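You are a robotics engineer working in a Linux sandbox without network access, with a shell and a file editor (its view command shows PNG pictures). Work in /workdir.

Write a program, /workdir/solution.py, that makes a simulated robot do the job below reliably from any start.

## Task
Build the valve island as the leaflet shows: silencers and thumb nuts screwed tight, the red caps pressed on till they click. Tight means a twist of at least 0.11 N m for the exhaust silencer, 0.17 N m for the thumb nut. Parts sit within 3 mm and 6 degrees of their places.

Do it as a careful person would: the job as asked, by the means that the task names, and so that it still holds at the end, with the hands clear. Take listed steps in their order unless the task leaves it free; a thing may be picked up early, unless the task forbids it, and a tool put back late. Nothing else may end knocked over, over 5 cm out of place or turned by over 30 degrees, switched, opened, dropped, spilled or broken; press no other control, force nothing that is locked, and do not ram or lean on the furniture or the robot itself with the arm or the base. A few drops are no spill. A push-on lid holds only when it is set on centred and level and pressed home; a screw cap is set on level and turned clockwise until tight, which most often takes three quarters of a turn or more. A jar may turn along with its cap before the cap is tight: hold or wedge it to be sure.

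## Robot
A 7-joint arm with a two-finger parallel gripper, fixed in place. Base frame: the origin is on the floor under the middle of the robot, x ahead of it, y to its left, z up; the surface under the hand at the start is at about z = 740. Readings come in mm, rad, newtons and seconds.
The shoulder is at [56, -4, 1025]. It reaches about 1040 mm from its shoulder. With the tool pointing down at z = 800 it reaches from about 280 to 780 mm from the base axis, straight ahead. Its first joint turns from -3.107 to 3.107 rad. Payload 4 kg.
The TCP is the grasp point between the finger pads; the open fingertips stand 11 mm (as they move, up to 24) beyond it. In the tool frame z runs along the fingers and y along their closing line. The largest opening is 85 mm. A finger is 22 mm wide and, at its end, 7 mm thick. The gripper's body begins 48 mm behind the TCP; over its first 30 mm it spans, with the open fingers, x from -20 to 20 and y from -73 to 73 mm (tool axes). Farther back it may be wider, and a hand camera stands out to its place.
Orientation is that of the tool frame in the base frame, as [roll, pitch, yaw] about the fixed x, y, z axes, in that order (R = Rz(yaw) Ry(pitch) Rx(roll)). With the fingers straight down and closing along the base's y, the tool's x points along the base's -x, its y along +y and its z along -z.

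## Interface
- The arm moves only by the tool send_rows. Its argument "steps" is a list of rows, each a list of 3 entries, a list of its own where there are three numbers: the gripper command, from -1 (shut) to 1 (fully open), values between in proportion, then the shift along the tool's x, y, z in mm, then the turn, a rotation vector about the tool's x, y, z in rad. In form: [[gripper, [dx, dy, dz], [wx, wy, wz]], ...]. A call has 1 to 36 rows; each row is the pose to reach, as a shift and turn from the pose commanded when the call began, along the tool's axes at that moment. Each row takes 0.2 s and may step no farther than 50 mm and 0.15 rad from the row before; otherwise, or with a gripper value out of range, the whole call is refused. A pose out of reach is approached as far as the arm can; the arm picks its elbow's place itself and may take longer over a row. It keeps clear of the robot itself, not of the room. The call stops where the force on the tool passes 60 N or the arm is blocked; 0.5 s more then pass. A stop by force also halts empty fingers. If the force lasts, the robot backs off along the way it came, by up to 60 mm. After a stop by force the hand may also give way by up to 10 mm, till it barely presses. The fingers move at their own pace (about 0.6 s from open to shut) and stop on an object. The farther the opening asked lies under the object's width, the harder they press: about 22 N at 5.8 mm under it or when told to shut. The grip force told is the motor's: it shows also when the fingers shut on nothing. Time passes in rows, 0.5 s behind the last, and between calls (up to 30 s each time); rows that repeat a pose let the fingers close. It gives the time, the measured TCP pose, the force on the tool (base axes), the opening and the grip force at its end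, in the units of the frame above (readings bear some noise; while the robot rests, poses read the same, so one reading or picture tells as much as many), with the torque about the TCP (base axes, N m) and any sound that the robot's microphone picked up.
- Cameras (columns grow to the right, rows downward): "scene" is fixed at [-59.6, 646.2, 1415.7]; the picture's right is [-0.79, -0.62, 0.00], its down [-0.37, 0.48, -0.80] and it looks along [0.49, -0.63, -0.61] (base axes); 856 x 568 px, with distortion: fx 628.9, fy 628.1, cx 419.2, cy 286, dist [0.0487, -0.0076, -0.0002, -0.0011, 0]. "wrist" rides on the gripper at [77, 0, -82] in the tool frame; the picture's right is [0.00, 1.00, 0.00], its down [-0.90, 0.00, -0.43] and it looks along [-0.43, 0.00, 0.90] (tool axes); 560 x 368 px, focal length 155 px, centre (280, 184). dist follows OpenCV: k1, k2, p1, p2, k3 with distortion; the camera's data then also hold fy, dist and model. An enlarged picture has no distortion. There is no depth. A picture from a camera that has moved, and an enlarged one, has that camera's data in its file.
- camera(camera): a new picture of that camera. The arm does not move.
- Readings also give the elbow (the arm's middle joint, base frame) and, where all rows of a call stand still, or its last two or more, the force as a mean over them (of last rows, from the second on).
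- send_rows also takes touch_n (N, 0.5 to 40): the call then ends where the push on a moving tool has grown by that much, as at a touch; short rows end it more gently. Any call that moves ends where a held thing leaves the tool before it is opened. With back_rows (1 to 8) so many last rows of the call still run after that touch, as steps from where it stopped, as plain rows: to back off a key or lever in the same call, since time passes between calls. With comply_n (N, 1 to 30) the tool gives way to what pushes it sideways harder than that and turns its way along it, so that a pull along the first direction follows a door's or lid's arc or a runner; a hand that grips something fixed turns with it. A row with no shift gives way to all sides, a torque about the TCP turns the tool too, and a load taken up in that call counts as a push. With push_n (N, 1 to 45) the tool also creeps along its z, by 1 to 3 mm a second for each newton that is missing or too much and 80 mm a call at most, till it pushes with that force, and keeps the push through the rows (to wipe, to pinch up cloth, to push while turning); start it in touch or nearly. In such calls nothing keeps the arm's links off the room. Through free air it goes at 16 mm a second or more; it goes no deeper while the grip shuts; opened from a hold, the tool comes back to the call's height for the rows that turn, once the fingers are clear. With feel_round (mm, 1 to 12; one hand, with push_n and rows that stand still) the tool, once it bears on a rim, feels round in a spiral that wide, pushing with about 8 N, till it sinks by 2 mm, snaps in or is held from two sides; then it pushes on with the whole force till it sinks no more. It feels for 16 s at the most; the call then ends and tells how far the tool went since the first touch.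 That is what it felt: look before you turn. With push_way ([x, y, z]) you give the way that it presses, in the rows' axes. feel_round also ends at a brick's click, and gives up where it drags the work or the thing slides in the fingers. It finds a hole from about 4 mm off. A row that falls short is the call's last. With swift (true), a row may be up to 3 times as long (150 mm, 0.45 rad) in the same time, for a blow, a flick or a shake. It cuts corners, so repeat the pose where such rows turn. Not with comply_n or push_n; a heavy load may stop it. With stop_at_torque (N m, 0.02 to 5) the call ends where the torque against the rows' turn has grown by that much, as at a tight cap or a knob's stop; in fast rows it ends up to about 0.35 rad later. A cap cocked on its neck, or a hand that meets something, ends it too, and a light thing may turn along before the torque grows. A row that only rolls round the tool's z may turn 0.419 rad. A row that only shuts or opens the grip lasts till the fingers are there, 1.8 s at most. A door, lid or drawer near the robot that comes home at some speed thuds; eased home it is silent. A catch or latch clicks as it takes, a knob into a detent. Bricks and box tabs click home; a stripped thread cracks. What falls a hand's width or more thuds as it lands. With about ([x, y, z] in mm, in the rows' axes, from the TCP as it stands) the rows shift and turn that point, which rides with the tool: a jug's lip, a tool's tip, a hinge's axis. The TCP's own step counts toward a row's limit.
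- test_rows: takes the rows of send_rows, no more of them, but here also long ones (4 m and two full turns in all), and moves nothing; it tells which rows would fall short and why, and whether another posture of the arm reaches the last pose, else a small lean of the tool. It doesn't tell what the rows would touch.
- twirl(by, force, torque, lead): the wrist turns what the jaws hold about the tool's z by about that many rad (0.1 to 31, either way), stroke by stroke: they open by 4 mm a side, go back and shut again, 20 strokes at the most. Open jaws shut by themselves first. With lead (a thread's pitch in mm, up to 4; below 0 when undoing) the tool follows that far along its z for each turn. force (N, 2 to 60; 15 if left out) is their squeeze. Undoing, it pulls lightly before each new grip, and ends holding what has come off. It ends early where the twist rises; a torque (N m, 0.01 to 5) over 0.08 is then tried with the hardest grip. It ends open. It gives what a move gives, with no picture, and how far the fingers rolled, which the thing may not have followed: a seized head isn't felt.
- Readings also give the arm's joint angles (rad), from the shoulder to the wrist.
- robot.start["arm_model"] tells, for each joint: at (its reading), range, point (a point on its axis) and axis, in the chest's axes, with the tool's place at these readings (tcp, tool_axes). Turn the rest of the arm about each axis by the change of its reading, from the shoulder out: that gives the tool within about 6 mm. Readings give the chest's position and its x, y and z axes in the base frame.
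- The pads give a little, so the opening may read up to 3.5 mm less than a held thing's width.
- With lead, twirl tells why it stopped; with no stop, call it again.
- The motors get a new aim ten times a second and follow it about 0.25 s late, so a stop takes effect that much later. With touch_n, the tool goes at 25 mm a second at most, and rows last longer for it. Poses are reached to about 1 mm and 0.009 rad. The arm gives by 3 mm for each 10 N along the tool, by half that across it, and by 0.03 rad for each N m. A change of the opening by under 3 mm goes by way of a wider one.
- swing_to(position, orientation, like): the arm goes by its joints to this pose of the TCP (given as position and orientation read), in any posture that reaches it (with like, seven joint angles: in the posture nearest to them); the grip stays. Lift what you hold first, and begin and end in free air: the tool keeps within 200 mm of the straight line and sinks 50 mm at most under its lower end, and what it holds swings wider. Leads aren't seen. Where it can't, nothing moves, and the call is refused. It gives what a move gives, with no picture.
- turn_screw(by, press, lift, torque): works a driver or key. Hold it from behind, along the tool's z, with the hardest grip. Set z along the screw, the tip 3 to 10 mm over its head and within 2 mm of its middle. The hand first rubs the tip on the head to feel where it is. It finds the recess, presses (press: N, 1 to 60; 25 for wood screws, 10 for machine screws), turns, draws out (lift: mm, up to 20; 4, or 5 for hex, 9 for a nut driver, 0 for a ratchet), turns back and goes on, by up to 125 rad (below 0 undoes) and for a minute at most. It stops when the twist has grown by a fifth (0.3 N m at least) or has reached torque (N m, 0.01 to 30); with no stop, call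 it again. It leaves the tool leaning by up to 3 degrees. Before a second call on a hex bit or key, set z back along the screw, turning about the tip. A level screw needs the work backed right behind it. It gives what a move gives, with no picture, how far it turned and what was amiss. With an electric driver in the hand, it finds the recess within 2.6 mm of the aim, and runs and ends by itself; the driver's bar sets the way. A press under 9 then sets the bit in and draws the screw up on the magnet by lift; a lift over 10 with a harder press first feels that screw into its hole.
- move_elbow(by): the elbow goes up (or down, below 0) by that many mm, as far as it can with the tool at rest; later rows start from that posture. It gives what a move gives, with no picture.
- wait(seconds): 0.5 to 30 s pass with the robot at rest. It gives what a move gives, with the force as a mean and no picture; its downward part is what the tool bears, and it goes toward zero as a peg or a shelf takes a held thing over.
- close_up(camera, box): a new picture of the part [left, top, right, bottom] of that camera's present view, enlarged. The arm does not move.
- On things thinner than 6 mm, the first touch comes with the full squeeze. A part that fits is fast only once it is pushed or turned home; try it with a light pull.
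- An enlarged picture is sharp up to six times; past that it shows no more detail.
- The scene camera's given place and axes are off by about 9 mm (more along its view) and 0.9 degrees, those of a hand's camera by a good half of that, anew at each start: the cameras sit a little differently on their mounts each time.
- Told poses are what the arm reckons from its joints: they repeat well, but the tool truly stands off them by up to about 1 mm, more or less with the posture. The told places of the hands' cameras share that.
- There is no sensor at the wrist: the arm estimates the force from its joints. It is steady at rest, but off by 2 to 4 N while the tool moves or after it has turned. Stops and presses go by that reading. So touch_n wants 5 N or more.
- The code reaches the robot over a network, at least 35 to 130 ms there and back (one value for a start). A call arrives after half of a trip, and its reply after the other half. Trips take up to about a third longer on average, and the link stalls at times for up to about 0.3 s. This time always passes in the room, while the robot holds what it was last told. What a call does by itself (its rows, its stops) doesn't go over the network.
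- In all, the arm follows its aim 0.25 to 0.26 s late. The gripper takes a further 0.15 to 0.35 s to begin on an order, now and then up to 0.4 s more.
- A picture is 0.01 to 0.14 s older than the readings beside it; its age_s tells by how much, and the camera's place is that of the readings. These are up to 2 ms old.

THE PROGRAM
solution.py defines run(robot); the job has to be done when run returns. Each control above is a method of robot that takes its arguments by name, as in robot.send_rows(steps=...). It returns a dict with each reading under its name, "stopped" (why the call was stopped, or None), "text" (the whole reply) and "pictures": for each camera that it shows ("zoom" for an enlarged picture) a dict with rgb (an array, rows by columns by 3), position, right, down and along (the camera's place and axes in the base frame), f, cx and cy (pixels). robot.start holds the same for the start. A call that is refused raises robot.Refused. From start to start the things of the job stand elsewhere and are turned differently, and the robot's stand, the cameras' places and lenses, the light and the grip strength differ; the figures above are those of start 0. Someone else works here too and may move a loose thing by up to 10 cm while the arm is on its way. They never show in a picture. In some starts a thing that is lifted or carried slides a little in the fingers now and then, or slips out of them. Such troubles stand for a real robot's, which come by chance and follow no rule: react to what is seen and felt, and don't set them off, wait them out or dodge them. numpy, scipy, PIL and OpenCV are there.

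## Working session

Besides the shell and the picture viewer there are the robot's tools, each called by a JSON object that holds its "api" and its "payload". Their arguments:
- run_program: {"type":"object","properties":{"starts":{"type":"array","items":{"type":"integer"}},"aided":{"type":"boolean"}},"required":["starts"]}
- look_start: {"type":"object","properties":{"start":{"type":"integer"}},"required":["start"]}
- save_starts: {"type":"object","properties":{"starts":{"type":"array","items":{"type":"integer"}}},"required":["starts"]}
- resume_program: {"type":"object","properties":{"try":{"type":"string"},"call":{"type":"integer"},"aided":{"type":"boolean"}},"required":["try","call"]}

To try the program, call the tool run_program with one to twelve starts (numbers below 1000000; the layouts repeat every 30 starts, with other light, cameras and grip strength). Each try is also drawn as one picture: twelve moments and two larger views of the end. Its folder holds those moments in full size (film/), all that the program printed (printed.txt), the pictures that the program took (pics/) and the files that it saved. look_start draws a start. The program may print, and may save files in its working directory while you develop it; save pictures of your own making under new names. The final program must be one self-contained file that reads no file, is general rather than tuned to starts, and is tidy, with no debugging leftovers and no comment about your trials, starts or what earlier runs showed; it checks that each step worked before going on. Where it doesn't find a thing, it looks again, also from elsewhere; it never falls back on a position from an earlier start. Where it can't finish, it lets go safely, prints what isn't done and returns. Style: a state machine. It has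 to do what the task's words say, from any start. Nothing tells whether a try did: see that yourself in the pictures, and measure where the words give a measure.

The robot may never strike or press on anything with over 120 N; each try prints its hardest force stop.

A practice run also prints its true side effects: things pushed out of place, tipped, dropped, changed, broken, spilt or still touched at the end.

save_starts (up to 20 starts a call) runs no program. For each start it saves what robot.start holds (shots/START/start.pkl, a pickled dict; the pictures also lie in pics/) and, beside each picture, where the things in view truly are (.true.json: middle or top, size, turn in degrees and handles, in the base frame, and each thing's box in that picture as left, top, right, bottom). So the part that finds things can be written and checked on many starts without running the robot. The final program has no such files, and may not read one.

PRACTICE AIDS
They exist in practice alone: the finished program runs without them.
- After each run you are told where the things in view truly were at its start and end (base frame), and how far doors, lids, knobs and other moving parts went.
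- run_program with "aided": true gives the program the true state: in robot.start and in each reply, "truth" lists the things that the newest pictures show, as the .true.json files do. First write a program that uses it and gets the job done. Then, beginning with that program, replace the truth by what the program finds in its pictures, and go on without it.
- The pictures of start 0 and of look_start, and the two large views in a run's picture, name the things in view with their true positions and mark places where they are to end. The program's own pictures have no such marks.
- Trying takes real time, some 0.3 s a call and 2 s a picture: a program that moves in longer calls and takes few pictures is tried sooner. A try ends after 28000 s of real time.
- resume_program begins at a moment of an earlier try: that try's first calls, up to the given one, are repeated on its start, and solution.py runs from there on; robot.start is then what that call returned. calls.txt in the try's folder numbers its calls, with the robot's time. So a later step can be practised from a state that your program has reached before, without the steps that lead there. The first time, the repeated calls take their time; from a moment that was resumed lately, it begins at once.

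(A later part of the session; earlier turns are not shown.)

```bash
cd /workdir; cat src/e_find.py src/f_bench.py
```

```text
# ---------------------------------------------------------------- finding things

GOOD_MARK, SURE_MARK = 0.62, 0.82


def pocket_pattern(yaw, step):
    """The manifold's dark pocket frames and rings in plan, and the area that they lie in."""
    cells = grid(*[np.arange(-100, 100.1, 0.5)] * 2) @ rot(yaw * Z)[:2, :2]
    x, y = cells[..., 0], abs(cells[..., 1])
    across = abs((x + 17.5) % 35 - 17.5)
    frames = (across < 14) & (y < 30) & ~((across < 10.5) & (y < 26.5))
    rings = (np.hypot(across, (y + 7) % 14 - 7) < 4.4) & (y < 21)
    every = slice(None, None, int(2 * step))
    pattern = blur(((frames | rings) & (abs(x) < 87.5)).astype(np.float32), 1.4 * step)
    area = ((abs(x) < 92) & (y < 34)).astype(np.float32)[every, every]
    pattern = (pattern[every, every] - pattern[every, every][area > 0].mean()) * area
    return pattern / np.sqrt(np.sum(pattern ** 2)), area


def spot_manifold(view, near, reach, yaws, step):
    """The best (mark, pose) of the pocket pattern about a point, up to a half turn."""
    span = np.arange(-reach - 100, reach + 100, step)
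    cells = grid(span, span) + near[:2]
    rgb, shown = view.plan(cells, near[2] + 2)
    grey = np.log(rgb[..., 1] + 10)
    grey = (blur(grey, 15 / step) - grey) * shown
    found = []
    for yaw in yaws:
        pattern, area = pocket_pattern(yaw, step)
        energy = np.maximum(cv2.matchTemplate(grey ** 2, area, cv2.TM_CCORR), 0)
        marks = cv2.matchTemplate(grey, pattern, cv2.TM_CCORR) / np.sqrt(energy + 12 / step ** 2)
        _, mark, _, (column, row) = cv2.minMaxLoc(marks)
        found.append((mark, shift(*cells[row, column] + 100, near[2]) @ turn(yaw * Z)))
    return ranked(found)[0]


def trace_rings(view, guess):
    """The manifold's rings as found in a close view, or None if not all of them are there."""
    yaws = heading(guess[:, 0]) + np.radians(np.arange(-6, 6.1, 1.5))
    for rise in (0, -8, 8, -16, 16):
        _, found = spot_manifold(view, guess[:3, 3] + rise * Z, 60, yaws, 1.0)
        for slip in (0, -35, 35, -70, 70):
            place = refine(RINGS, found @ shift(slip), [view], (3, 3, 8, 0.02, 0.02, 0.02),
                           reaches=(4, 3, 2, 1, 0.6))
            trace = Trace(RINGS, place, view).match(0.6)
            hits, rows = trace.found * (abs(trace.offsets) < 1.1), np.round(trace.local[:, 0] / 35)
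            if all(hits[rows == row].mean() > 0.6 for row in np.unique(rows)):
                return trace
    return None


def calibrate(traces):
    """The hand camera's true pose on its mount, the manifold's pose, and the worst misfit.

    The arm's own pose is a little off in each view, so each view may give a little."""
    def small(numbers):
        return pose(numbers[:3], rot(numbers[3:6] / 400))

    def manifold(numbers):
        return shift(*numbers[6:9]) @ first @ turn(numbers[9] / 400 * Z)

    def misses(numbers):
        rows = [numbers[:6] / 5, numbers[10:] / 0.4]
        for trace, error in zip(traces, numbers[10:].reshape(-1, 6)):
            view = copy(trace.view)
            view.pose = view.told @ small(numbers) @ small(error)
            rows.append(trace.found * trace.misses(manifold(numbers), view) / 0.4)
        return np.concatenate(rows)

    first = pose(traces[0].place[:3, 3], rot(heading(traces[0].place[:, 0]) * Z))
    numbers = least_squares(misses, np.zeros(10 + 6 * len(traces))).x
    return small(numbers), manifold(numbers), abs(numbers[10:]).max()


def colour_cast(view):
    """The tint of what is grey in a view."""
    pixels = view.rgb.reshape(-1, 3) + 1
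    grey = pixels[np.ptp(pixels, axis=1) < 0.3 * pixels.max(axis=1)]
    return np.median(grey / grey.mean(axis=1, keepdims=True), axis=0)


def facing_front(place, views):
    """The manifold's pose or its half turn, whichever has the ports and studs where seen."""
    marks = Kind("ports and studs", None, loose=False, shape=Shape(
        *[spot(6, 0, at) for at in PORTS], *MANIFOLD.shape.solids[-2:]))
    return max((place, place @ turn(np.pi * Z)),
               key=lambda guess: sum(np.prod(judge(marks, guess, view)) for view in views))


BLOB_SIZES = {"red": 5, "bronze": 7, "dark": 7, "green": 11, "orange": 11, "bright": 11, "blue": 9,
              "grey": 16}


def blobs(view, middle, reach, sizes, step=2.0):
    """The (colour, point) of each blob of about its colour's size on a level plane."""
    span = np.arange(-reach, reach, step)
    cells = grid(span, span) + middle[:2]
    rgb, shown = view.plan(cells, middle[2])
    if not shown.any():
        return []
    value = np.where(shown, rgb.max(axis=2), np.median(rgb.max(axis=2)[shown]))
    ground = cv2.medianBlur(np.clip(value, 1, 255).astype(np.uint8), 45)
    found = []
    for colour, size in sizes.items():
        layer = (colour_map(rgb, colour, ground) * shown).astype(np.float32)
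        layer = cv2.morphologyEx(layer, cv2.MORPH_OPEN, np.ones((4, 4)))
        response = blur(layer, size / step) - blur(layer, 3 * size / step)
        peaks = (response > 0.16) & (response == cv2.dilate(response, np.ones((11, 11))))
        found += [(response[row, column] + (colour == "blue") - (colour == "grey"), colour,
                   np.r_[cells[row, column], middle[2]]) for row, column in np.argwhere(peaks)]
    return [blob[1:] for blob in sorted(found, key=lambda blob: -blob[0])]


def marked(kind, place, views):
    """The mark over several views; it is less for a thing that none of them shows well."""
    places = [place] if len(views) == 1 else [
        refine(kind.shape, place, [view], (0.4, 0.4, 0.4, 0, 0, 0), reaches=(1.5, 0.8))
        for view in views]
    marks, shares = np.array([judge(kind, *pair) for pair in zip(places, views)]).T
    enough = 0.6 if kind.loose else 0.3
    return marks @ shares / max(shares.sum(), 1e-6) * min(shares.max() / enough, 1)


def settle(kind, place, views, reaches=(3, 2, 1.3, 0.8)):
    """Fits a thing that lies on a level surface."""
    size = max(kind.shape.radius / 60, 1)
    spin = 0 if kind.round and abs(place[2, 2]) > 0.99 else 0.2
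    place = refine(kind.shape, place, views, (3 * size, 3 * size, 0, 0, 0, spin),
                   reaches=size * np.array(reaches))
    return Thing(kind, place, marked(kind, place, views))


def identify(views, point, kinds, floors):
    """The thing that best explains a blob of the first view, or None."""
    found = []
    for kind in kinds:
        patch = Patch(views[0], point, kind.shape.radius, max(0.8 * kind.shape.radius, 14))
        tops = []
        for rest, floor in product(kind.rests, floors):
            height = apply(rest, kind.shape.middle)[2]
            if height < 60:
                x, y, _ = views[0].on_level(point, floor + height)
                tops += ranked(patch.search(kind, [shift(x, y, floor) @ turn(yaw * Z) @ rest
                                                   for yaw in kind.yaws(rest)]))[:2]
        tops = ranked(tops)
        found += [settle(kind, place, views) for mark, place in tops[:6]
                  if mark > max(0.75 * tops[0][0], 0.45)]
    return max(found, key=lambda thing: thing.mark + 0.05 * thing.upright, default=None)


def clumps(views, colour, middle):
    """The points above a spot at which all the views show a colour that no screen accounts for."""
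    span = np.arange(-130, 131, 4)
    points = middle + np.array(list(product(span, span, range(6, 110, 4)))).reshape(len(span), -1, 3)
    votes = 1.0
    for view in views:
        layer = colour_map(view.rgb, colour, np.median(view.rgb.max(axis=2)) + 1).astype(np.float32)
        for shape, place in view.screens:
            for solid in shape.solids:
                corners = np.clip(view.project(apply(place, solid.corners)), -1e4, 1e4)
                cv2.fillConvexPoly(layer, cv2.convexHull(np.int32(corners)), 0)
        layer = blur(layer, 0.7 * BLOB_SIZES[colour] * view.scale(middle))
        votes = votes * (0.1 + sample(layer, view.project(points)))
    votes, points = votes.ravel(), points.reshape(-1, 3)
    for _ in range(3):
        if votes.max() > 0.3 ** len(views):
            point = points[votes.argmax()]
            votes[norm((points - point) * (1, 1, 0.4)) < 25] = 0
            yield point


def crossing(views, points):
    """The point nearest to the rays of the views through their points."""
    rays = [unit(point - view.eye) for view, point in zip(views, points)]
    across = [np.eye(3) - np.outer(ray, ray) for ray in rays]
    return np.linalg.solve(sum(across), sum(a @ view.eye for a, view in zip(across, views)))


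def identify_askew(views, point, kind):
    """The pose near a point, turned in any way, in which the views show a kind of thing best."""
    shape, size = kind.shape, max(kind.shape.radius / 40, 1)
    patches = [Patch(view, point, shape.radius, 0.7 * shape.radius + 4) for view in views]
    turns = Rotation.random(300 if kind.round else 2500, random_state=0).as_matrix()
    places = [pose(point, rotation) @ pose(-shape.middle) for rotation in turns]
    places = [place for _, place in ranked(patches[0].search(kind, places))[:200]]
    found = []
    for fits in zip(*(patch.search(kind, places) for patch in patches)):
        middle = crossing(views, [apply(place, shape.middle) for _, place in fits])
        found.append((sum(mark for mark, _ in fits),
                      pose(middle, fits[0][1][:3, :3]) @ pose(-shape.middle)))
    fits = [refine(shape, place, views, (3, 3, 5, 0.2, 0.2, 0.2),
                   reaches=(3 * size, 2 * size, 2, 1.3, 0.8)) for _, place in ranked(found)[:12]]
    return max((Thing(kind, place, marked(kind, place, views)) for place in fits),
               key=lambda thing: thing.mark)


def find_large(kind, views, points, yaws, floor):
    """A large thing near one of the points, or None. Its picture changes as it is shifted."""
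    found = []
    for view, point in product(views, points):
        place = shift(*point[:2], floor) @ turn(np.median(yaws) * Z)
        for slide in (130, 50):
            middle = apply(place, kind.shape.middle)
            if not view.shows(apply(place, kind.shape.points)).mean() > 0.3:
                break
            turned = [pose((*middle[:2], floor), rot(yaw * Z)) @ shift(*-kind.shape.middle[:2])
                      for yaw in yaws]
            _, place = ranked(Patch(view, middle, kind.shape.radius, slide).search(kind, turned))[0]
        else:
            found.append(settle(kind, place, views, (4, 2.5, 1.5, 0.8, 0.5)))
    best = max(found, key=lambda thing: thing.mark, default=None)
    return best if best and best.mark > 0.33 else None


def fit_in_hand(shape, place, view):
    """Fits a held part that is very nearly at a pose."""
    return refine(shape, place, [view], (0.6, 0.3, 0.6, 0, 0.01, 0), view.tool[:3, :3],
                  (1.0, 0.7, 0.6))


def find_in_hand(kind, expected, view):
    """The pose of a held part, which may have slid or turned between the pads, or None."""
    axes = view.tool[:3, :3]
    place = fit_in_hand(kind.shape, expected, view)
    mark = judge(kind, place, view)[0]
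    if mark > 0.75:
        return place
    frame = pose(apply(expected, kind.shape.middle), axes)
    tries = [nudge(expected, frame, np.array([x, 0, z, 0, angle, 0]))
             for x, z, angle in product((-5, 0, 5), (-4, 0, 4, 8), (-0.4, -0.2, 0, 0.2, 0.4))]
    fits = [refine(kind.shape, guess, [view], (3, 0.3, 3, 0, 0.15, 0), axes) for guess in tries]
    other = fit_in_hand(kind.shape, max(fits, key=lambda fit: judge(kind, fit, view)[0]), view)
    if judge(kind, other, view)[0] > max(mark + 0.08, GOOD_MARK):
        return other
    return place if mark > 0.5 else None


def find_seated(thing, views):
    """A part on its seat as the views show it; it may stand higher or lower than thought."""
    spin = 0 if thing.kind.round else 0.02
    fits = [refine(thing.shape, shift(z=rise) @ thing.place, views, (0.4, 0.4, 3, 0.02, 0.02, spin))
            for rise in (0, -3, 3, 7)]
    return max((Thing(thing.kind, fit, marked(thing.kind, fit, views)) for fit in fits),
               key=lambda seen: seen.mark)


# ---------------------------------------------------------------- the bench

WORK_AREA = np.array([(-610, -235), (590, 440)])  # searched, about the manifold


class Bench:
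    """What is known to be on the bench."""

    def __init__(self, frame):
        self.frame = frame  # on the manifold, with y away from the robot
        self.manifold = Thing(MANIFOLD, frame)
        self.scenery, self.fitted, self.loose = [], [], []

    @property
    def level(self):
        return self.frame[2, 3] - MANIFOLD_HEIGHT

    def things(self, but=None):
        return [thing for thing in (self.manifold, *self.scenery, *self.fitted, *self.loose)
                if thing is not but]

    def parts(self, kind):
        return [thing for thing in self.loose if thing.kind is kind]

    def at(self, x, y, z=0.0):
        """A point given along and across the manifold, and above the bench."""
        return apply(self.frame, (x, y, z - MANIFOLD_HEIGHT))

    def covers(self, point, margin=0):
        local = apply(inverse(self.frame), point)[:2]
        return np.all(local > WORK_AREA[0] - margin) and np.all(local < WORK_AREA[1] + margin)

    def floor(self, point):
        """The height of the bench or of the tray's floor under a point."""
        return self.level + TRAY_FLOOR * any(
            thing.kind is TRAY and np.all(abs(apply(inverse(thing.place), point)[:2]) < (117, 142))
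            for thing in self.scenery)

    def screens(self, but=None):
        """The things whose outlines are known well enough to tell what they hide."""
        return [thing for thing in self.things(but) if thing.kind not in (TRAY, *STRAYS.values())]

    def screened(self, views, point, but=None):
        """The views that show a point, each behind the things that may hide it."""
        near = [thing for thing in self.screens(but)
                if norm(thing.middle - point) < thing.shape.radius + 150]
        return [view.behind(near) for view in views if view.shows(point[None])[0]]

    def find_scenery(self, views):
        """Finds the tray, the bin and the leaflet; True if all are known."""
        yaws = heading(self.frame[:, 0]) + np.radians(np.arange(-24, 25, 4))
        for kind in (TRAY, BIN, LEAFLET):
            if not any(thing.kind is kind for thing in self.scenery):
                if kind is LEAFLET:
                    points = [self.at(x, y) for x in (-180, 0, 180) for y in (200, 300)]
                else:
                    points = [point for view in views for _, point in blobs(
                        view, self.at(0, 100, 10), 800, {kind.colour: 50}, step=12.0)[:2]
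                        if self.covers(point)]
                looks = TRAY_OUTLINE if kind is TRAY else kind
                thing = find_large(looks, views, points, yaws, self.level)
                self.scenery += [Thing(kind, thing.place, thing.mark)] if thing else []
        return len(self.scenery) == 3

    def update(self, view, middle, reach):
        """Checks the loose things about a point against a view, and adds new ones."""
        for thing in list(self.loose):
            if (norm(thing.middle[:2] - middle[:2]) < reach and thing.kind is not REST
                    and thing in self.loose):
                self.check(thing, [view])
        self.discover(view, middle, reach)

    def discover(self, view, middle, reach):
        """Adds the things that a view shows about a point."""
        plane = np.r_[middle[:2], self.level + TRAY_FLOOR + 1]
        for colour, point in blobs(view.behind(self.screens()), plane, reach, BLOB_SIZES):
            if self.covers(point, 30) and view.behind(self.screens()).shows(point[None])[0]:
                self.explain(colour, point, view)

    def check(self, thing, views, afresh=False):
        """Follows a thing that a view shows well; asks again what it is, if that is in doubt."""
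        views = self.screened(views, thing.middle, but=thing)
        if not views or views[0].shows(apply(thing.place, thing.shape.points[::5])).mean() < 0.7:
            return
        seen = thing if thing.kind in STRAYS.values() else settle(thing.kind, thing.place, views)
        if afresh or seen.mark < SURE_MARK:
            other = self.identify(thing.kind.colour, thing.middle, views)
            seen = other if other and other.mark > seen.mark + 0.03 else seen
        self.loose.remove(thing)
        if seen.mark > GOOD_MARK and seen.kind is thing.kind:
            thing.place, thing.mark = seen.place, seen.mark
            self.add(thing)
        elif seen.mark > GOOD_MARK:
            self.add(seen)

    def identify(self, colour, point, views):
        floors = [self.floor(point)] + [self.level + BAR_REST] * (colour == BAR.colour)
        return identify(views, point, [kind for kind in (*PARTS, HOLDER) if kind.colour == colour],
                        floors)

    def explain(self, colour, point, view):
        """Adds the thing that a blob is, if it is one."""
        views, floor = self.screened([view], point), self.floor(point)
        thing = self.identify(colour, point, views) if views else None
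        if thing and thing.mark > GOOD_MARK:
            self.add(thing)
        elif colour in STRAYS and (colour != BAR.colour or floor == self.level):
            x, y, _ = view.on_level(point, floor + 12)
            if self.clearances(STRAYS[colour].shape, shift(x, y, floor + 10)).min() > 0:
                self.add(Thing(STRAYS[colour], shift(x, y, floor), 0.0))

    def find_askew(self, kind, views, middle):
        """Looks about a point for a part that leans on something or lies on top of it."""
        alike = [thing for thing in self.screens() if thing.kind.colour == kind.colour]
        for point in clumps([view.behind(alike) for view in views], kind.colour, middle):
            near = self.screened(views, point)
            if len(near) > 1 and self.covers(point) and not self.parts(kind):
                thing = identify_askew(near, point, kind)
                if thing.mark > GOOD_MARK:
                    self.add(thing)

    def add(self, thing):
        """Notes a thing, unless a surer one takes up the same room."""
        clashes = [other for other in self.things() if other.kind not in (REST, TRAY, LEAFLET, BIN)
                   and gap_between(thing.shape, thing.place, other.shape, other.place)
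                   < -2 - POCKET_DEPTH * (other.kind is MANIFOLD)]
        if self.covers(thing.middle) and all(
                other in self.loose and other.mark < thing.mark for other in clashes):
            self.loose = [other for other in self.loose if other not in clashes] + [thing]
            if thing.kind is BAR and thing.place[2, 3] > self.level + BAR_REST - 3:
                self.loose = [other for other in self.loose if other.kind is not REST and (
                    other is thing or gap_between(REST.shape, shift(z=-BAR_REST) @ thing.place,
                                                  other.shape, other.place) > -3)]
                self.loose.append(Thing(REST, shift(z=-BAR_REST) @ thing.place))

    def clearances(self, shape, place, but=None):
        """How far a shape at a pose stays from each thing that is near it."""
        middle = apply(place, shape.middle)
        low = shape.heights(place)[0]
        return np.array([gap_between(shape, place, thing.shape, thing.place)
                         for thing in self.things(but)
                         if norm(thing.middle - middle) < thing.shape.radius + shape.radius + 30
                         and thing.shape.heights(thing.place)[1] > low - 30] + [30.0])


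def gap_between(first, first_place, second, second_place):
    """The gap between two shapes, up to 30 mm; below 0 if they overlap."""
    gap, relative = 30.0, inverse(first_place) @ second_place
    for shape, other, change in ((first, second, relative), (second, first, inverse(relative))):
        points = apply(change, other.points)
        points = points[np.all(abs(points - shape.middle) < shape.half + gap, axis=1)]
        gap = min(gap, shape.distance(points).min()) if len(points) else gap
    return gap
```

```bash
cd /workdir; cat src/g_plan.py
```

```text
# ---------------------------------------------------------------- grasps

# Where the pads take a part: the height on its axis and how far the fingertips go past it.
BOX_BITES = [(17, 7), (14, 3), (10, 0)]
BITES = {SILENCER: [(15, 2.5), (13, 0.5)], NUT: [(13, 4), (11.5, 0.5)], COIL: [(16, 4), (12, 0.5)],
         CAP: [(9, 3), (9, 1.3), (6.5, -0.5)], BAR: [(4, 2), (5, 0)],
         GREEN: BOX_BITES, ORANGE: BOX_BITES, BLOCK: BOX_BITES}
TILTS = np.radians([0] + [s * tilt for tilt in (7, 15, 25, 35, 45, 55, 62) for s in (1, -1)])
LEAST_GAP = 1.2
RELEASE = 8.0


class Grasp:
    """A way to hold a part, and the pose to which it is then taken."""

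    def __init__(self, part, axis, approach, bite):
        height, depth = bite
        self.part, self.width = part, np.ptp(part.shape.corners @ axis)
        tips = height * Z + depth * approach
        self.hold = pose(tips - fingertip(self.width) * approach,
                         np.c_[np.cross(axis, approach), axis, approach])
        self.opening = self.goal = None
        self.seeming = np.eye(4)  # where the camera sees the held part, against where it is
        self.final = False

    @property
    def tool(self):
        return self.part.place @ self.hold


def closing_axes(part):
    """The lines, in a part's frame, along which the pads can lie flat against it."""
    up = part.place[2, :3]
    if not part.kind.round:
        axes = [axis for axis in (Y, X, Z) if abs(axis @ up) < 0.5
                and np.ptp(part.shape.corners @ axis) < 60]
    elif abs(up[2]) > 0.95:
        axes = [rot(angle * Z) @ X for angle in np.arange(12) * np.pi / 12]
    else:
        axes = [unit(np.cross(Z, up))] + [Z] * int(abs(up[2]) < 0.3)
    return [sign * axis for axis in axes for sign in (1, -1)]


class Planner:
    """Chooses grasps, set-down places and ways that keep the hand off everything."""

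    def __init__(self, arm, bench):
        self.arm, self.bench = arm, bench

    def crowding(self, tool, gaps, part=None):
        """A cost for the hand being near things at these openings; infinite if it touches."""
        cost = 0.0
        for gap in gaps:
            hand = hand_shape(round(gap))
            room = self.bench.clearances(hand, tool, but=part)
            if min(room.min(), hand.heights(tool)[0] - self.bench.level) < LEAST_GAP:
                return np.inf
            cost = max(cost, np.sum(ramp(room, 7, 0) ** 2))
        return cost

    def pick_cost(self, grasp):
        """A cost for taking a part so; it also sets how wide the fingers come."""
        tool, part = grasp.tool, grasp.part
        if not self.arm.enters(tool):
            return np.inf
        costs = {}
        for spare, extra in ((13, 0.0), (7, 0.25)):
            opening = grasp.width + spare
            if gap_between(hand_shape(round(opening)), tool, part.shape, part.place) > LEAST_GAP:
                costs[opening] = extra + self.crowding(tool, (opening, grasp.width), part)
                if costs[opening] < 0.25:
                    break
        grasp.opening = min(costs, key=costs.get, default=None)
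        cost = costs.get(grasp.opening, np.inf)
        for back in (25, 50):
            if cost < np.inf:
                cost += 0.2 * self.crowding(tool @ shift(z=-back), (grasp.opening,), part)
        return cost

    def turning(self, tool):
        """A small cost for turning the hand from where it is, and far round."""
        return (0.08 * abs(self.arm.spin(tool) - self.arm.spin(self.arm.aim))
                + 0.06 * abs(self.arm.spin(tool)))

    def seat_for(self, grasp, seat):
        """The cheapest (cost, pose) of a held part on its seat; round ones may be turned."""
        kind = grasp.part.kind
        turns = [turn(k * np.pi / 12 * Z) for k in range(24)] if kind.round else [
            twin for twin in kind.twins if twin[2, 2] > 0]
        options = []
        for goal in (seat @ change for change in turns):
            tool = goal @ grasp.hold
            if self.arm.reaches(tool):
                options.append((0.1 * abs(self.arm.spin(tool)), goal))
        best = (np.inf, None)
        for cost, goal in sorted(options, key=lambda option: option[0]):
            if cost < best[0]:
                cost += self.crowding(goal @ grasp.hold, (grasp.width + RELEASE,), grasp.part)
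                best = min(best, (cost, goal), key=lambda option: option[0])
        return best

    def direct(self, part, seat):
        """A grasp from straight above that can take a standing part to its seat, or None."""
        if not part.upright:
            return None
        grasps = [(0.3 * k, Grasp(part, axis, -Z, bite))
                  for k, bite in enumerate(BITES[part.kind][:1 + (part.kind is CAP)])
                  for axis in closing_axes(part) if part.kind.round or abs(axis[1]) > 0.9]
        best = (np.inf, None)
        for cost, grasp in sorted(((cost + self.turning(grasp.tool), grasp)
                                   for cost, grasp in grasps), key=lambda option: option[0]):
            if cost < best[0]:
                cost += self.pick_cost(grasp)
            if cost < best[0]:
                _, grasp.goal = self.seat_for(grasp, seat)
                grasp.final = True
                best = best if grasp.goal is None else (cost, grasp)
        return best[1]

    def free_spots(self, part):
        """Points of open bench within easy reach, the handiest first."""
        spots = [self.bench.at(x, y) for x in range(-200, 440, 30)
                 for y in (-160, -125, -90, 90, 125, 160)]
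        spots = [spot for spot in spots if 300 < norm(self.arm.outward(spot)) < 680]
        room = np.min([thing.shape.distance(apply(inverse(thing.place), np.add(spots, 5 * Z)))
                       for thing in self.bench.things(but=part)], axis=0)
        ways = norm(np.subtract(spots, part.middle)) + norm(np.subtract(spots, self.bench.at(0, 0)))
        return [spots[k] for k in np.argsort(ways - 8 * np.minimum(room, 70)) if room[k] > 40]

    def ways_to_lie(self, grasp):
        """The (cost, orientation) in which a held part can be set down, best upright."""
        part, axis = grasp.part, grasp.hold[:3, 1]
        ups = [(rest @ twin)[2, :3] for rest in part.kind.rests for twin in part.kind.twins]
        if part.kind.round:
            level = unit(np.cross(Z, axis)) if abs(axis[2]) < 0.5 else unit(part.place[2, :3] * (1, 1, 0))
            ups = [up[2] * Z + sign * norm(up[:2]) * level for up in ups for sign in (1, -1)]
        for up in ups:
            standing = Thing(part.kind, turn(bend(up, Z))).place[2, 2]
            place = pose(rotation=part.place[:3, :3] @ rot(bend(up, part.place[2, :3])))
            tilt = np.arccos(np.clip(-(place @ grasp.hold)[2, 2], -1, 1))
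            if abs(up @ axis) < 0.1 and tilt < 1.15:
                yield tilt ** 2 + (0 if standing > 0.95 else 6 - 3 * standing), place

    def set_down_for(self, grasp, orientation, spots):
        """The cheapest (cost, pose) on the bench for a held part in an orientation."""
        shape = grasp.part.shape
        base = pose(-apply(orientation, shape.middle) * (1, 1, 0)
                    - shape.heights(orientation)[0] * Z) @ orientation
        fall = max(LEAST_GAP + 0.5 - hand_shape(round(grasp.width)).heights(base @ grasp.hold)[0], 0)
        if fall > (0.5 if grasp.part.kind in (SILENCER, NUT) else 5) or not len(spots):
            return np.inf, None
        holds = [grasp.hold]
        if abs(base[2, 2]) < 0.9:  # the hand must then lean over the top end, to stand it up
            top = heading(base[:, 2])
            tool = pointing_down(apply(base, shape.middle), top, 0.8 * rot(top * Z) @ Y)
            holds.append(inverse(base) @ tool @ shift(z=-15))
        turned = np.array([shift(z=fall) @ turn(k * np.pi / 8 * Z) @ base for k in range(16)])
        goals = (np.array([pose(spot) for spot in spots])[:, None] @ turned).reshape(-1, 4, 4)
        costs = 0.1 * (np.arange(len(goals)) // 16) + np.max(
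            [np.where(self.arm.enters(goals @ hold), abs(self.arm.spin(goals @ hold)), np.inf)
             for hold in holds], axis=0)
        for k in np.argsort(costs)[:80]:
            if costs[k] < np.inf and all(self.free(grasp, goals[k], 15, hold) for hold in holds):
                return 0.1 * fall, goals[k]
        return np.inf, None

    def free(self, grasp, goal, room, hold):
        """Whether a part has room at a goal, with the hand at a hold on it."""
        hand = hand_shape(round(grasp.width + 14))
        return (self.bench.clearances(grasp.part.shape, goal, but=grasp.part).min() > room
                and self.bench.clearances(hand, goal @ hold, but=grasp.part).min() > room / 2)

    def lay_down(self, grasp, spots):
        """The cheapest (cost, pose) on the bench for a part as it is held."""
        for cost, lie in sorted(self.ways_to_lie(grasp), key=lambda option: option[0]):
            extra, goal = self.set_down_for(grasp, lie, spots)
            if goal is not None:
                return cost + extra, goal
        return np.inf, None

    def restage(self, part):
        """A grasp that sets a part down in the open, upright if it can be, or None."""
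        options, spots = [], self.free_spots(part)
        for axis, tilt, (k, bite) in product(closing_axes(part), TILTS,
                                             enumerate(BITES[part.kind])):
            down = -part.place[2, :3]
            approach = rot(tilt * axis) @ unit(down - axis * (down @ axis))
            if abs(axis[2]) > 0.9:
                bite = (part.shape.middle[2], bite[1])
            grasp = Grasp(part, axis, approach, bite)
            if self.arm.reaches(grasp.tool):
                options += [(tilt ** 2 + 0.3 * abs(tilt) + 0.15 * k + self.turning(grasp.tool) + cost, grasp, lie)
                            for cost, lie in self.ways_to_lie(grasp)]
        best, picks = (np.inf, None), {}
        for cost, grasp, lie in sorted(options, key=lambda option: option[0]):
            if cost < best[0]:
                if grasp not in picks:
                    picks[grasp] = self.pick_cost(grasp)
                cost += picks[grasp]
            if cost < best[0]:
                extra, goal = self.set_down_for(grasp, lie, spots)
                if cost + extra < best[0]:
                    best, grasp.goal = (cost + extra, grasp), goal
        return best[1]

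    # ways

    def sight(self, eye, point, yaw):
        """A tool pose with the camera as near as it can be to eye, and point in its picture."""
        level = pointing_down((0, 0, 0), yaw)
        inward = -unit(self.arm.outward(point))
        for rise, pull in product((0, 40, 100, 200), (0, 20, -20, 40, -40, -80, *range(60, 520, 20))):
            place = eye + rise * Z + pull * inward
            tool = turn(bend(level[:3, :3] @ unit(Z - 0.2 * X), unit(point - place))) @ level
            tool[:3, 3] = place - tool[:3, :3] @ CAMERA_MOUNT[:3, 3]
            if self.arm.reaches(tool) and self.room(tool, FULL_GAP, None) > 20:
                return tool
        raise Trouble("no place to look from")

    def above(self, point, height, yaw=None):
        """A tool pose that looks down on a point."""
        yaw = heading(self.arm.outward(point)) if yaw is None else yaw
        return self.sight(point + height * (Z + 0.2 * rot(yaw * Z)[:, 0]), point, yaw)

    def bodies(self, tool, gap, held):
        yield hand_shape(round(gap)), tool
        if held:
            yield held.part.shape, tool @ inverse(held.hold)

    def room(self, tool, gap, held):
        return min(self.bench.clearances(*body).min() for body in self.bodies(tool, gap, held))

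    def raised(self, tool, gap, held, height, backwards):
        """The tool lifted, straight up or along its own axis, till all is above a height."""
        lowest = min(shape.heights(place)[0] for shape, place in self.bodies(tool, gap, held))
        way = -tool[:3, 2] if backwards else Z
        return pose(way / way[2] * max(self.bench.level + height - lowest, 0)) @ tool

    def way(self, target, held):
        """Poses that lead up, over all things, and down to a target."""
        arm, gap = self.arm, held.width if held else max(self.arm.gap, self.arm.opening)
        for height, backwards in product((80, 112, 150, 210, 290), (True, False)):
            up, over = (self.raised(tool, gap, held, height, backwards)
                        for tool in (arm.aim, target))
            across = arm.swing(up, over, finer=3)
            lift = arm.line(arm.aim, up, 10)
            start = self.room(arm.aim, gap, held)
            if (all(self.room(tool, gap, held) > 9 for tool in across)
                    and all(self.room(tool, gap, held) > min(start, 3) - 0.5 for tool in lift)):
                rise = arm.line(arm.aim, up, 25) + [up] if len(lift) > 1 else []
                sink = [over] + arm.line(over, target, 25) if over[2, 3] > target[2, 3] + 1 else []
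                return rise + arm.swing(up if rise else arm.aim, over if sink else target) + sink
        raise Trouble("no free way")
```

```bash
cd /workdir; sed -n 1,300p src/h_job.py
```

```text
# ---------------------------------------------------------------- the leaflet


class Mount:
    """How a kind of part goes on, with the features that show its seat to the camera.

    Level is the seat's height on the manifold. Rim and entered are heights of the part's foot
    above the seat: where it stands if it misses the hole, and under which it is surely in.
    A part that would hide its seat from the camera is first held aside."""

    def __init__(self, level, rim, entered, *features, pitch=0.0, torque=0.0, aside=0.0):
        self.level, self.rim, self.entered = level, rim, entered
        self.pitch, self.torque, self.aside = pitch, torque, aside
        self.features = Kind("seat", None, Shape(*features, spacing=1), loose=False)


def pin(radius, height, chamfer, at=(0, 0)):
    return lathe((radius, 0), (radius, height - chamfer), (radius - chamfer, height), at=at)


POCKET = Mount(0.0, POCKET_DEPTH, 2.0, *[spot(4.4, 0, (0, y)) for y in (-14, 0, 14)])
MOUNTS = {
    SILENCER: Mount(-8.4, 8.4, 7.0, spot(6, 8.4), pitch=1.34, torque=0.17),
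    GREEN: POCKET, ORANGE: POCKET, BLOCK: POCKET,
    BAR: Mount(28.0, 16.0, 3.0, *[pin(3, 16, 0.7, (x, 0)) for x, _ in STUDS], aside=-16.0),
    NUT: Mount(36.0, 8.0, 7.2, pin(3, 8, 0.7), pitch=1.0, torque=0.23),
    COIL: Mount(28.0, 34.0, 3.0, pin(4.5, 34, 1.1)),
    CAP: Mount(52.6, 9.4, 3.0, pin(4.5, 9.4, 1.1))}


class Seat:
    """A place on the manifold for one part."""

    def __init__(self, kind, where, x, y):
        self.kind, self.mount, self.name = kind, MOUNTS[kind], f"{kind.name} {where}"
        self.local = shift(x, y, self.mount.level)
        self.thing = None


def leaflet():
    """The seats in the leaflet's order."""
    seats = [Seat(SILENCER, f"in port {n + 1}", *at) for n, at in enumerate(PORTS)]
    seats += [Seat(kind, f"in pocket {n + 1}", POCKETS[n], 0)
              for kind, n in ((GREEN, 0), (GREEN, 3), (ORANGE, 1), (ORANGE, 4), (BLOCK, 2))]
    seats += [Seat(BAR, "on the studs", 0, STUDS[0][1])]
    seats += [Seat(NUT, f"on stud {n + 1}", *at) for n, at in enumerate(STUDS)]
    return seats + [Seat(kind, f"on valve {n + 1}", POCKETS[n], STEM[1])
                    for kind in (COIL, CAP) for n in (0, 1, 3, 4)]


# ---------------------------------------------------------------- the state machine

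BENCH_HEIGHT = 740.0
STANDOFF = 55.0  # from a part, for the last look before taking it
HOVER = 30.0  # over a rim, for the last look before fitting
NUT_GAP = 0.6  # left under a nut till both are on, so that the bar stays level
MOST_STATES = 150  # for one item of the agenda
MOST_TROUBLES = 8


class Job:
    """The state machine. Each state is a method that returns the next one, or None at the end."""

    def __init__(self, robot):
        self.robot, self.arm = robot, Arm(robot)
        self.bench = self.plan = None
        self.seats, self.agenda = leaflet(), []
        for seat in self.seats:
            self.agenda += self.items_for(seat)
        self.seat = self.part = self.grasp = self.held = None
        self.last_seen = {}  # where a part of a kind went missing
        self.states = self.troubles = self.searches = 0
        self.surveyed = self.audited = False

    def items_for(self, seat):
        """The (state, seat) items that put a part on and make it fast."""
        items = [(self.fetch, seat)]
        if seat.kind is SILENCER:
            items.append((self.tighten, seat))
        elif seat.kind is NUT:
            items.append((self.run_down, seat))
            first, second = (other for other in self.seats if other.kind is NUT)
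            if seat is second or second.thing:
                items += [(self.tighten, nut) for nut in (first, second, first)]
        return items

    def run(self):
        state = self.locate
        while state:
            self.states += 1
            try:
                state = state()
            except (Trouble, self.robot.Refused) as trouble:
                print(f"{state.__name__}: {trouble}")
                self.troubles += 1
                state = None if state == self.finish else self.recover
            if state and (self.troubles > MOST_TROUBLES or self.states > MOST_STATES):
                state = self.finish
        if self.agenda:
            print("Not done:", ", ".join(dict.fromkeys(seat.name for _, seat in self.agenda)))

    # helpers

    def move(self, target):
        """Goes over everything to a pose."""
        self.arm.go(self.plan.way(target, self.held))
        self.arm.raise_elbow()

    def slide(self, target, step=15.0):
        """Goes straight to a pose nearby."""
        self.arm.go(self.arm.line(self.arm.aim, target, step))

    def lower(self, target, step=2.0, slack=np.inf):
        """Goes straight toward a pose till it touches, which must be within slack of the pose.

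        The force reading is noisy in motion, so an earlier touch is felt for a second time."""
        for _ in range(2):
            self.arm.straight(target, step, touch_n=7)
            if self.held and not self.holding():
                raise Trouble("the part has left the fingers")
            if norm(self.arm.tool[:3, 3] - target[:3, 3]) < slack:
                return
        raise Trouble("something is in the way")

    def holding(self):
        return abs(self.arm.gap - self.held.width) < 3.5

    def in_hand(self):
        return Thing(self.held.part.kind, self.arm.tool @ inverse(self.held.hold))

    def place_of(self, seat):
        return self.bench.manifold.place @ seat.local

    def close_look(self, thing):
        return self.arm.look(thing.middle, 1.0 if thing.kind is BAR else 3.0)

    def study(self, point, reach, zoom):
        """Takes a picture and brings what is known about a point up to date."""
        view = self.arm.look(point, zoom)
        self.bench.update(view.behind([self.in_hand()] if self.held else []), point, reach)
        return view

    def done(self):
        """Strikes the present item off the agenda."""
        state, seat = self.agenda.pop(0)
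        print(f"Done: {state.__name__.replace('_', ' ')} the {seat.name}")
        self.states = self.troubles = self.searches = 0
        return self.choose

    # getting to know the bench

    def locate(self):
        """Spots the manifold in a wide picture; after a failure it looks from elsewhere."""
        arm = self.arm
        if self.troubles:
            azimuth = 0.35 * (self.troubles // 2) * (-1) ** self.troubles
            x, y, _ = arm.shoulder + 450 * rot(azimuth * Z)[:, 0]
            arm.follow(arm.swing(arm.aim, pointing_down((x, y, BENCH_HEIGHT + 340), azimuth)))
        middle = np.array([400, 0, BENCH_HEIGHT + MANIFOLD_HEIGHT])
        mark, place = spot_manifold(arm.look(), middle, 800, np.radians(np.arange(0, 180, 4)), 2.5)
        if mark < 0.2:
            raise Trouble("the manifold is not in sight")
        if place[:3, 1] @ arm.outward(place[:3, 3]) < 0:
            place = place @ turn(np.pi * Z)
        self.bench = Bench(place)
        self.plan = Planner(arm, self.bench)
        return self.calibrate

    def calibrate(self):
        """Looks at the manifold from several sides to learn its pose and the camera's."""
        arm, guess = self.arm, self.bench.frame
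        middle, views = guess[:3, 3], []
        for quarter, ahead, aside, height in ((0, 55, 0, 270), (0, 120, 0, 200), (1, 40, 70, 200),
                                              (1, 40, -70, 200), (2, -30, 0, 210)):
            yaw = heading(guess[:, 0]) + quarter * np.pi / 2
            self.move(self.plan.sight(middle + rot(yaw * Z) @ (ahead, aside, height), middle, yaw))
            views.append(arm.look(middle, 2.0))
        traces = [trace for trace in (trace_rings(view, guess) for view in views) if trace]
        if len(traces) < 4:
            raise Trouble("the manifold's pockets do not show")
        correction, place, misfit = calibrate(traces)
        if misfit > 1.5:
            raise Trouble("the views of the manifold disagree")
        arm.correction, arm.tint = correction, arm.tint * colour_cast(views[0])
        for view in views:
            view.pose = view.told @ correction
        self.bench.frame, self.bench.manifold.place = place, facing_front(place, views)
        return self.survey

    def survey(self):
        """Looks over the whole bench from high up."""
        bench, wide, close = self.bench, [], []
        yaw = heading(bench.frame[:, 1])
        for x, (y, eye) in product((380, 0, -400), ((-20, 55), (280, 120))):
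            self.move(self.plan.sight(bench.at(x, eye, 400), bench.at(x, y), yaw))
            wide.append(self.arm.look())
            close.append((self.arm.look(bench.at(x, y), 2.2), bench.at(x, y)))
        bench.find_scenery(wide)
        for view, point in close:
            bench.discover(view, point, 380)
        self.surveyed, self.states, self.troubles = True, 0, 0
        return self.choose

    def search(self):
        """Looks from three sides at one more part of the bench, first where a part was lost."""
        bench, kind, views = self.bench, self.seat.kind, []
        around = self.last_seen.get(kind)
        points = [bench.at(x, y) for x in range(-500, 520, 200) for y in (-120, 70, 260)]
        if around is not None:
            points += [np.r_[around[:2], bench.level], bench.at(-90, 0), bench.at(90, 0)]
            points.sort(key=lambda point: norm(point - around))
        if self.searches >= 2 * len(points):
            return self.finish
        lap, index = divmod(self.searches, len(points))
        point = points[index]
        self.searches += 1
        for spin in np.array([-2.0, 0.0, 2.0]) * np.copysign(1 - 0.3 * lap, -self.arm.joints[6]):
            yaw = heading(self.arm.outward(point)) + spin
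            self.move(self.plan.sight(point + rot(yaw * Z) @ (90, 0, 260), point, yaw))
            if not bench.find_scenery([]):
                bench.find_scenery([self.arm.look()])
            views.append(self.study(point + 20 * Z, 240, 1.8))
            if bench.parts(kind):
                return self.choose
        bench.find_askew(kind, views, point)
        return self.choose

    # taking a part

    def choose(self):
        if not self.agenda:
            return self.audit
        state, self.seat = self.agenda[0]
        return state

    def fetch(self):
        """Chooses a loose part for the present seat."""
        parts, goal = self.bench.parts(self.seat.kind), self.place_of(self.seat)[:3, 3]
        if not parts:
            return self.search
        self.part = min(parts, key=lambda part: norm(part.middle - goal) + 400 * (not part.upright))
        return self.inspect

    def refind(self):
        """Takes the part of the chosen kind that is nearest now; gives how far off it is."""
        kind, before = self.part.kind, self.part.middle
        parts = self.bench.parts(kind)
        self.part = min(parts, key=lambda part: norm(part.middle - before), default=self.part)
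        off = norm(self.part.middle - before) if parts else np.inf
        if off > 40:
            self.last_seen[kind] = before
        return off

    def inspect(self):
        """Looks at the chosen part and its neighbours from above; twice if it is not plain."""
        point = self.part.middle
        height, zoom = (260, 1.6) if self.part.kind is BAR else (210, 1.8)
        self.move(self.plan.above(point, height))
        first = self.study(point, 150, zoom)
        if self.refind() > 40:
            return self.choose
        if not self.part.upright or self.part.mark < 0.75:
            yaw = heading(self.arm.outward(point)) + np.pi / 2
            self.move(self.plan.sight(point + rot(yaw * Z) @ (120, 0, 170), point, yaw))
            self.bench.check(self.part, [self.arm.look(point, 1.5 * zoom), first], afresh=True)
            if self.refind() > 40:
                return self.choose
        return self.decide

    def decide(self):
        """Plans a grasp that fits the part, or else one that puts it or a neighbour better."""
        part = self.part
        wanted = part.kind is self.seat.kind
        self.grasp = (wanted and self.plan.direct(part, self.place_of(self.seat))
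                      or self.plan.restage(part))
        neighbours = sorted((other for other in self.bench.loose if other.kind in PARTS
                             and other is not part and norm(other.middle - part.middle) < 110),
                            key=lambda other: norm(other.middle - part.middle))
        for other in neighbours:
            if not self.grasp:
                self.part, self.grasp = other, self.plan.restage(other)
        if not self.grasp:
            raise Trouble(f"no way to take the {part.kind.name}")
        return self.pick

    def pick(self):
        """Looks once more from close by, then takes the part."""
        arm, grasp, part = self.arm, self.grasp, self.part
        arm.opening = grasp.opening
        self.move(grasp.tool @ shift(z=-STANDOFF))
        self.study(part.middle, 70, 1.2 if part.kind is BAR else 2.4)
        if self.refind() > 4:
            return self.choose
        if self.part is not part or self.plan.pick_cost(grasp) == np.inf:
            return self.decide
        arm.opening = grasp.opening
        self.slide(grasp.tool @ shift(z=-STANDOFF + 8))
        self.lower(grasp.tool, 5.0, slack=2.5)
        return self.grip
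```

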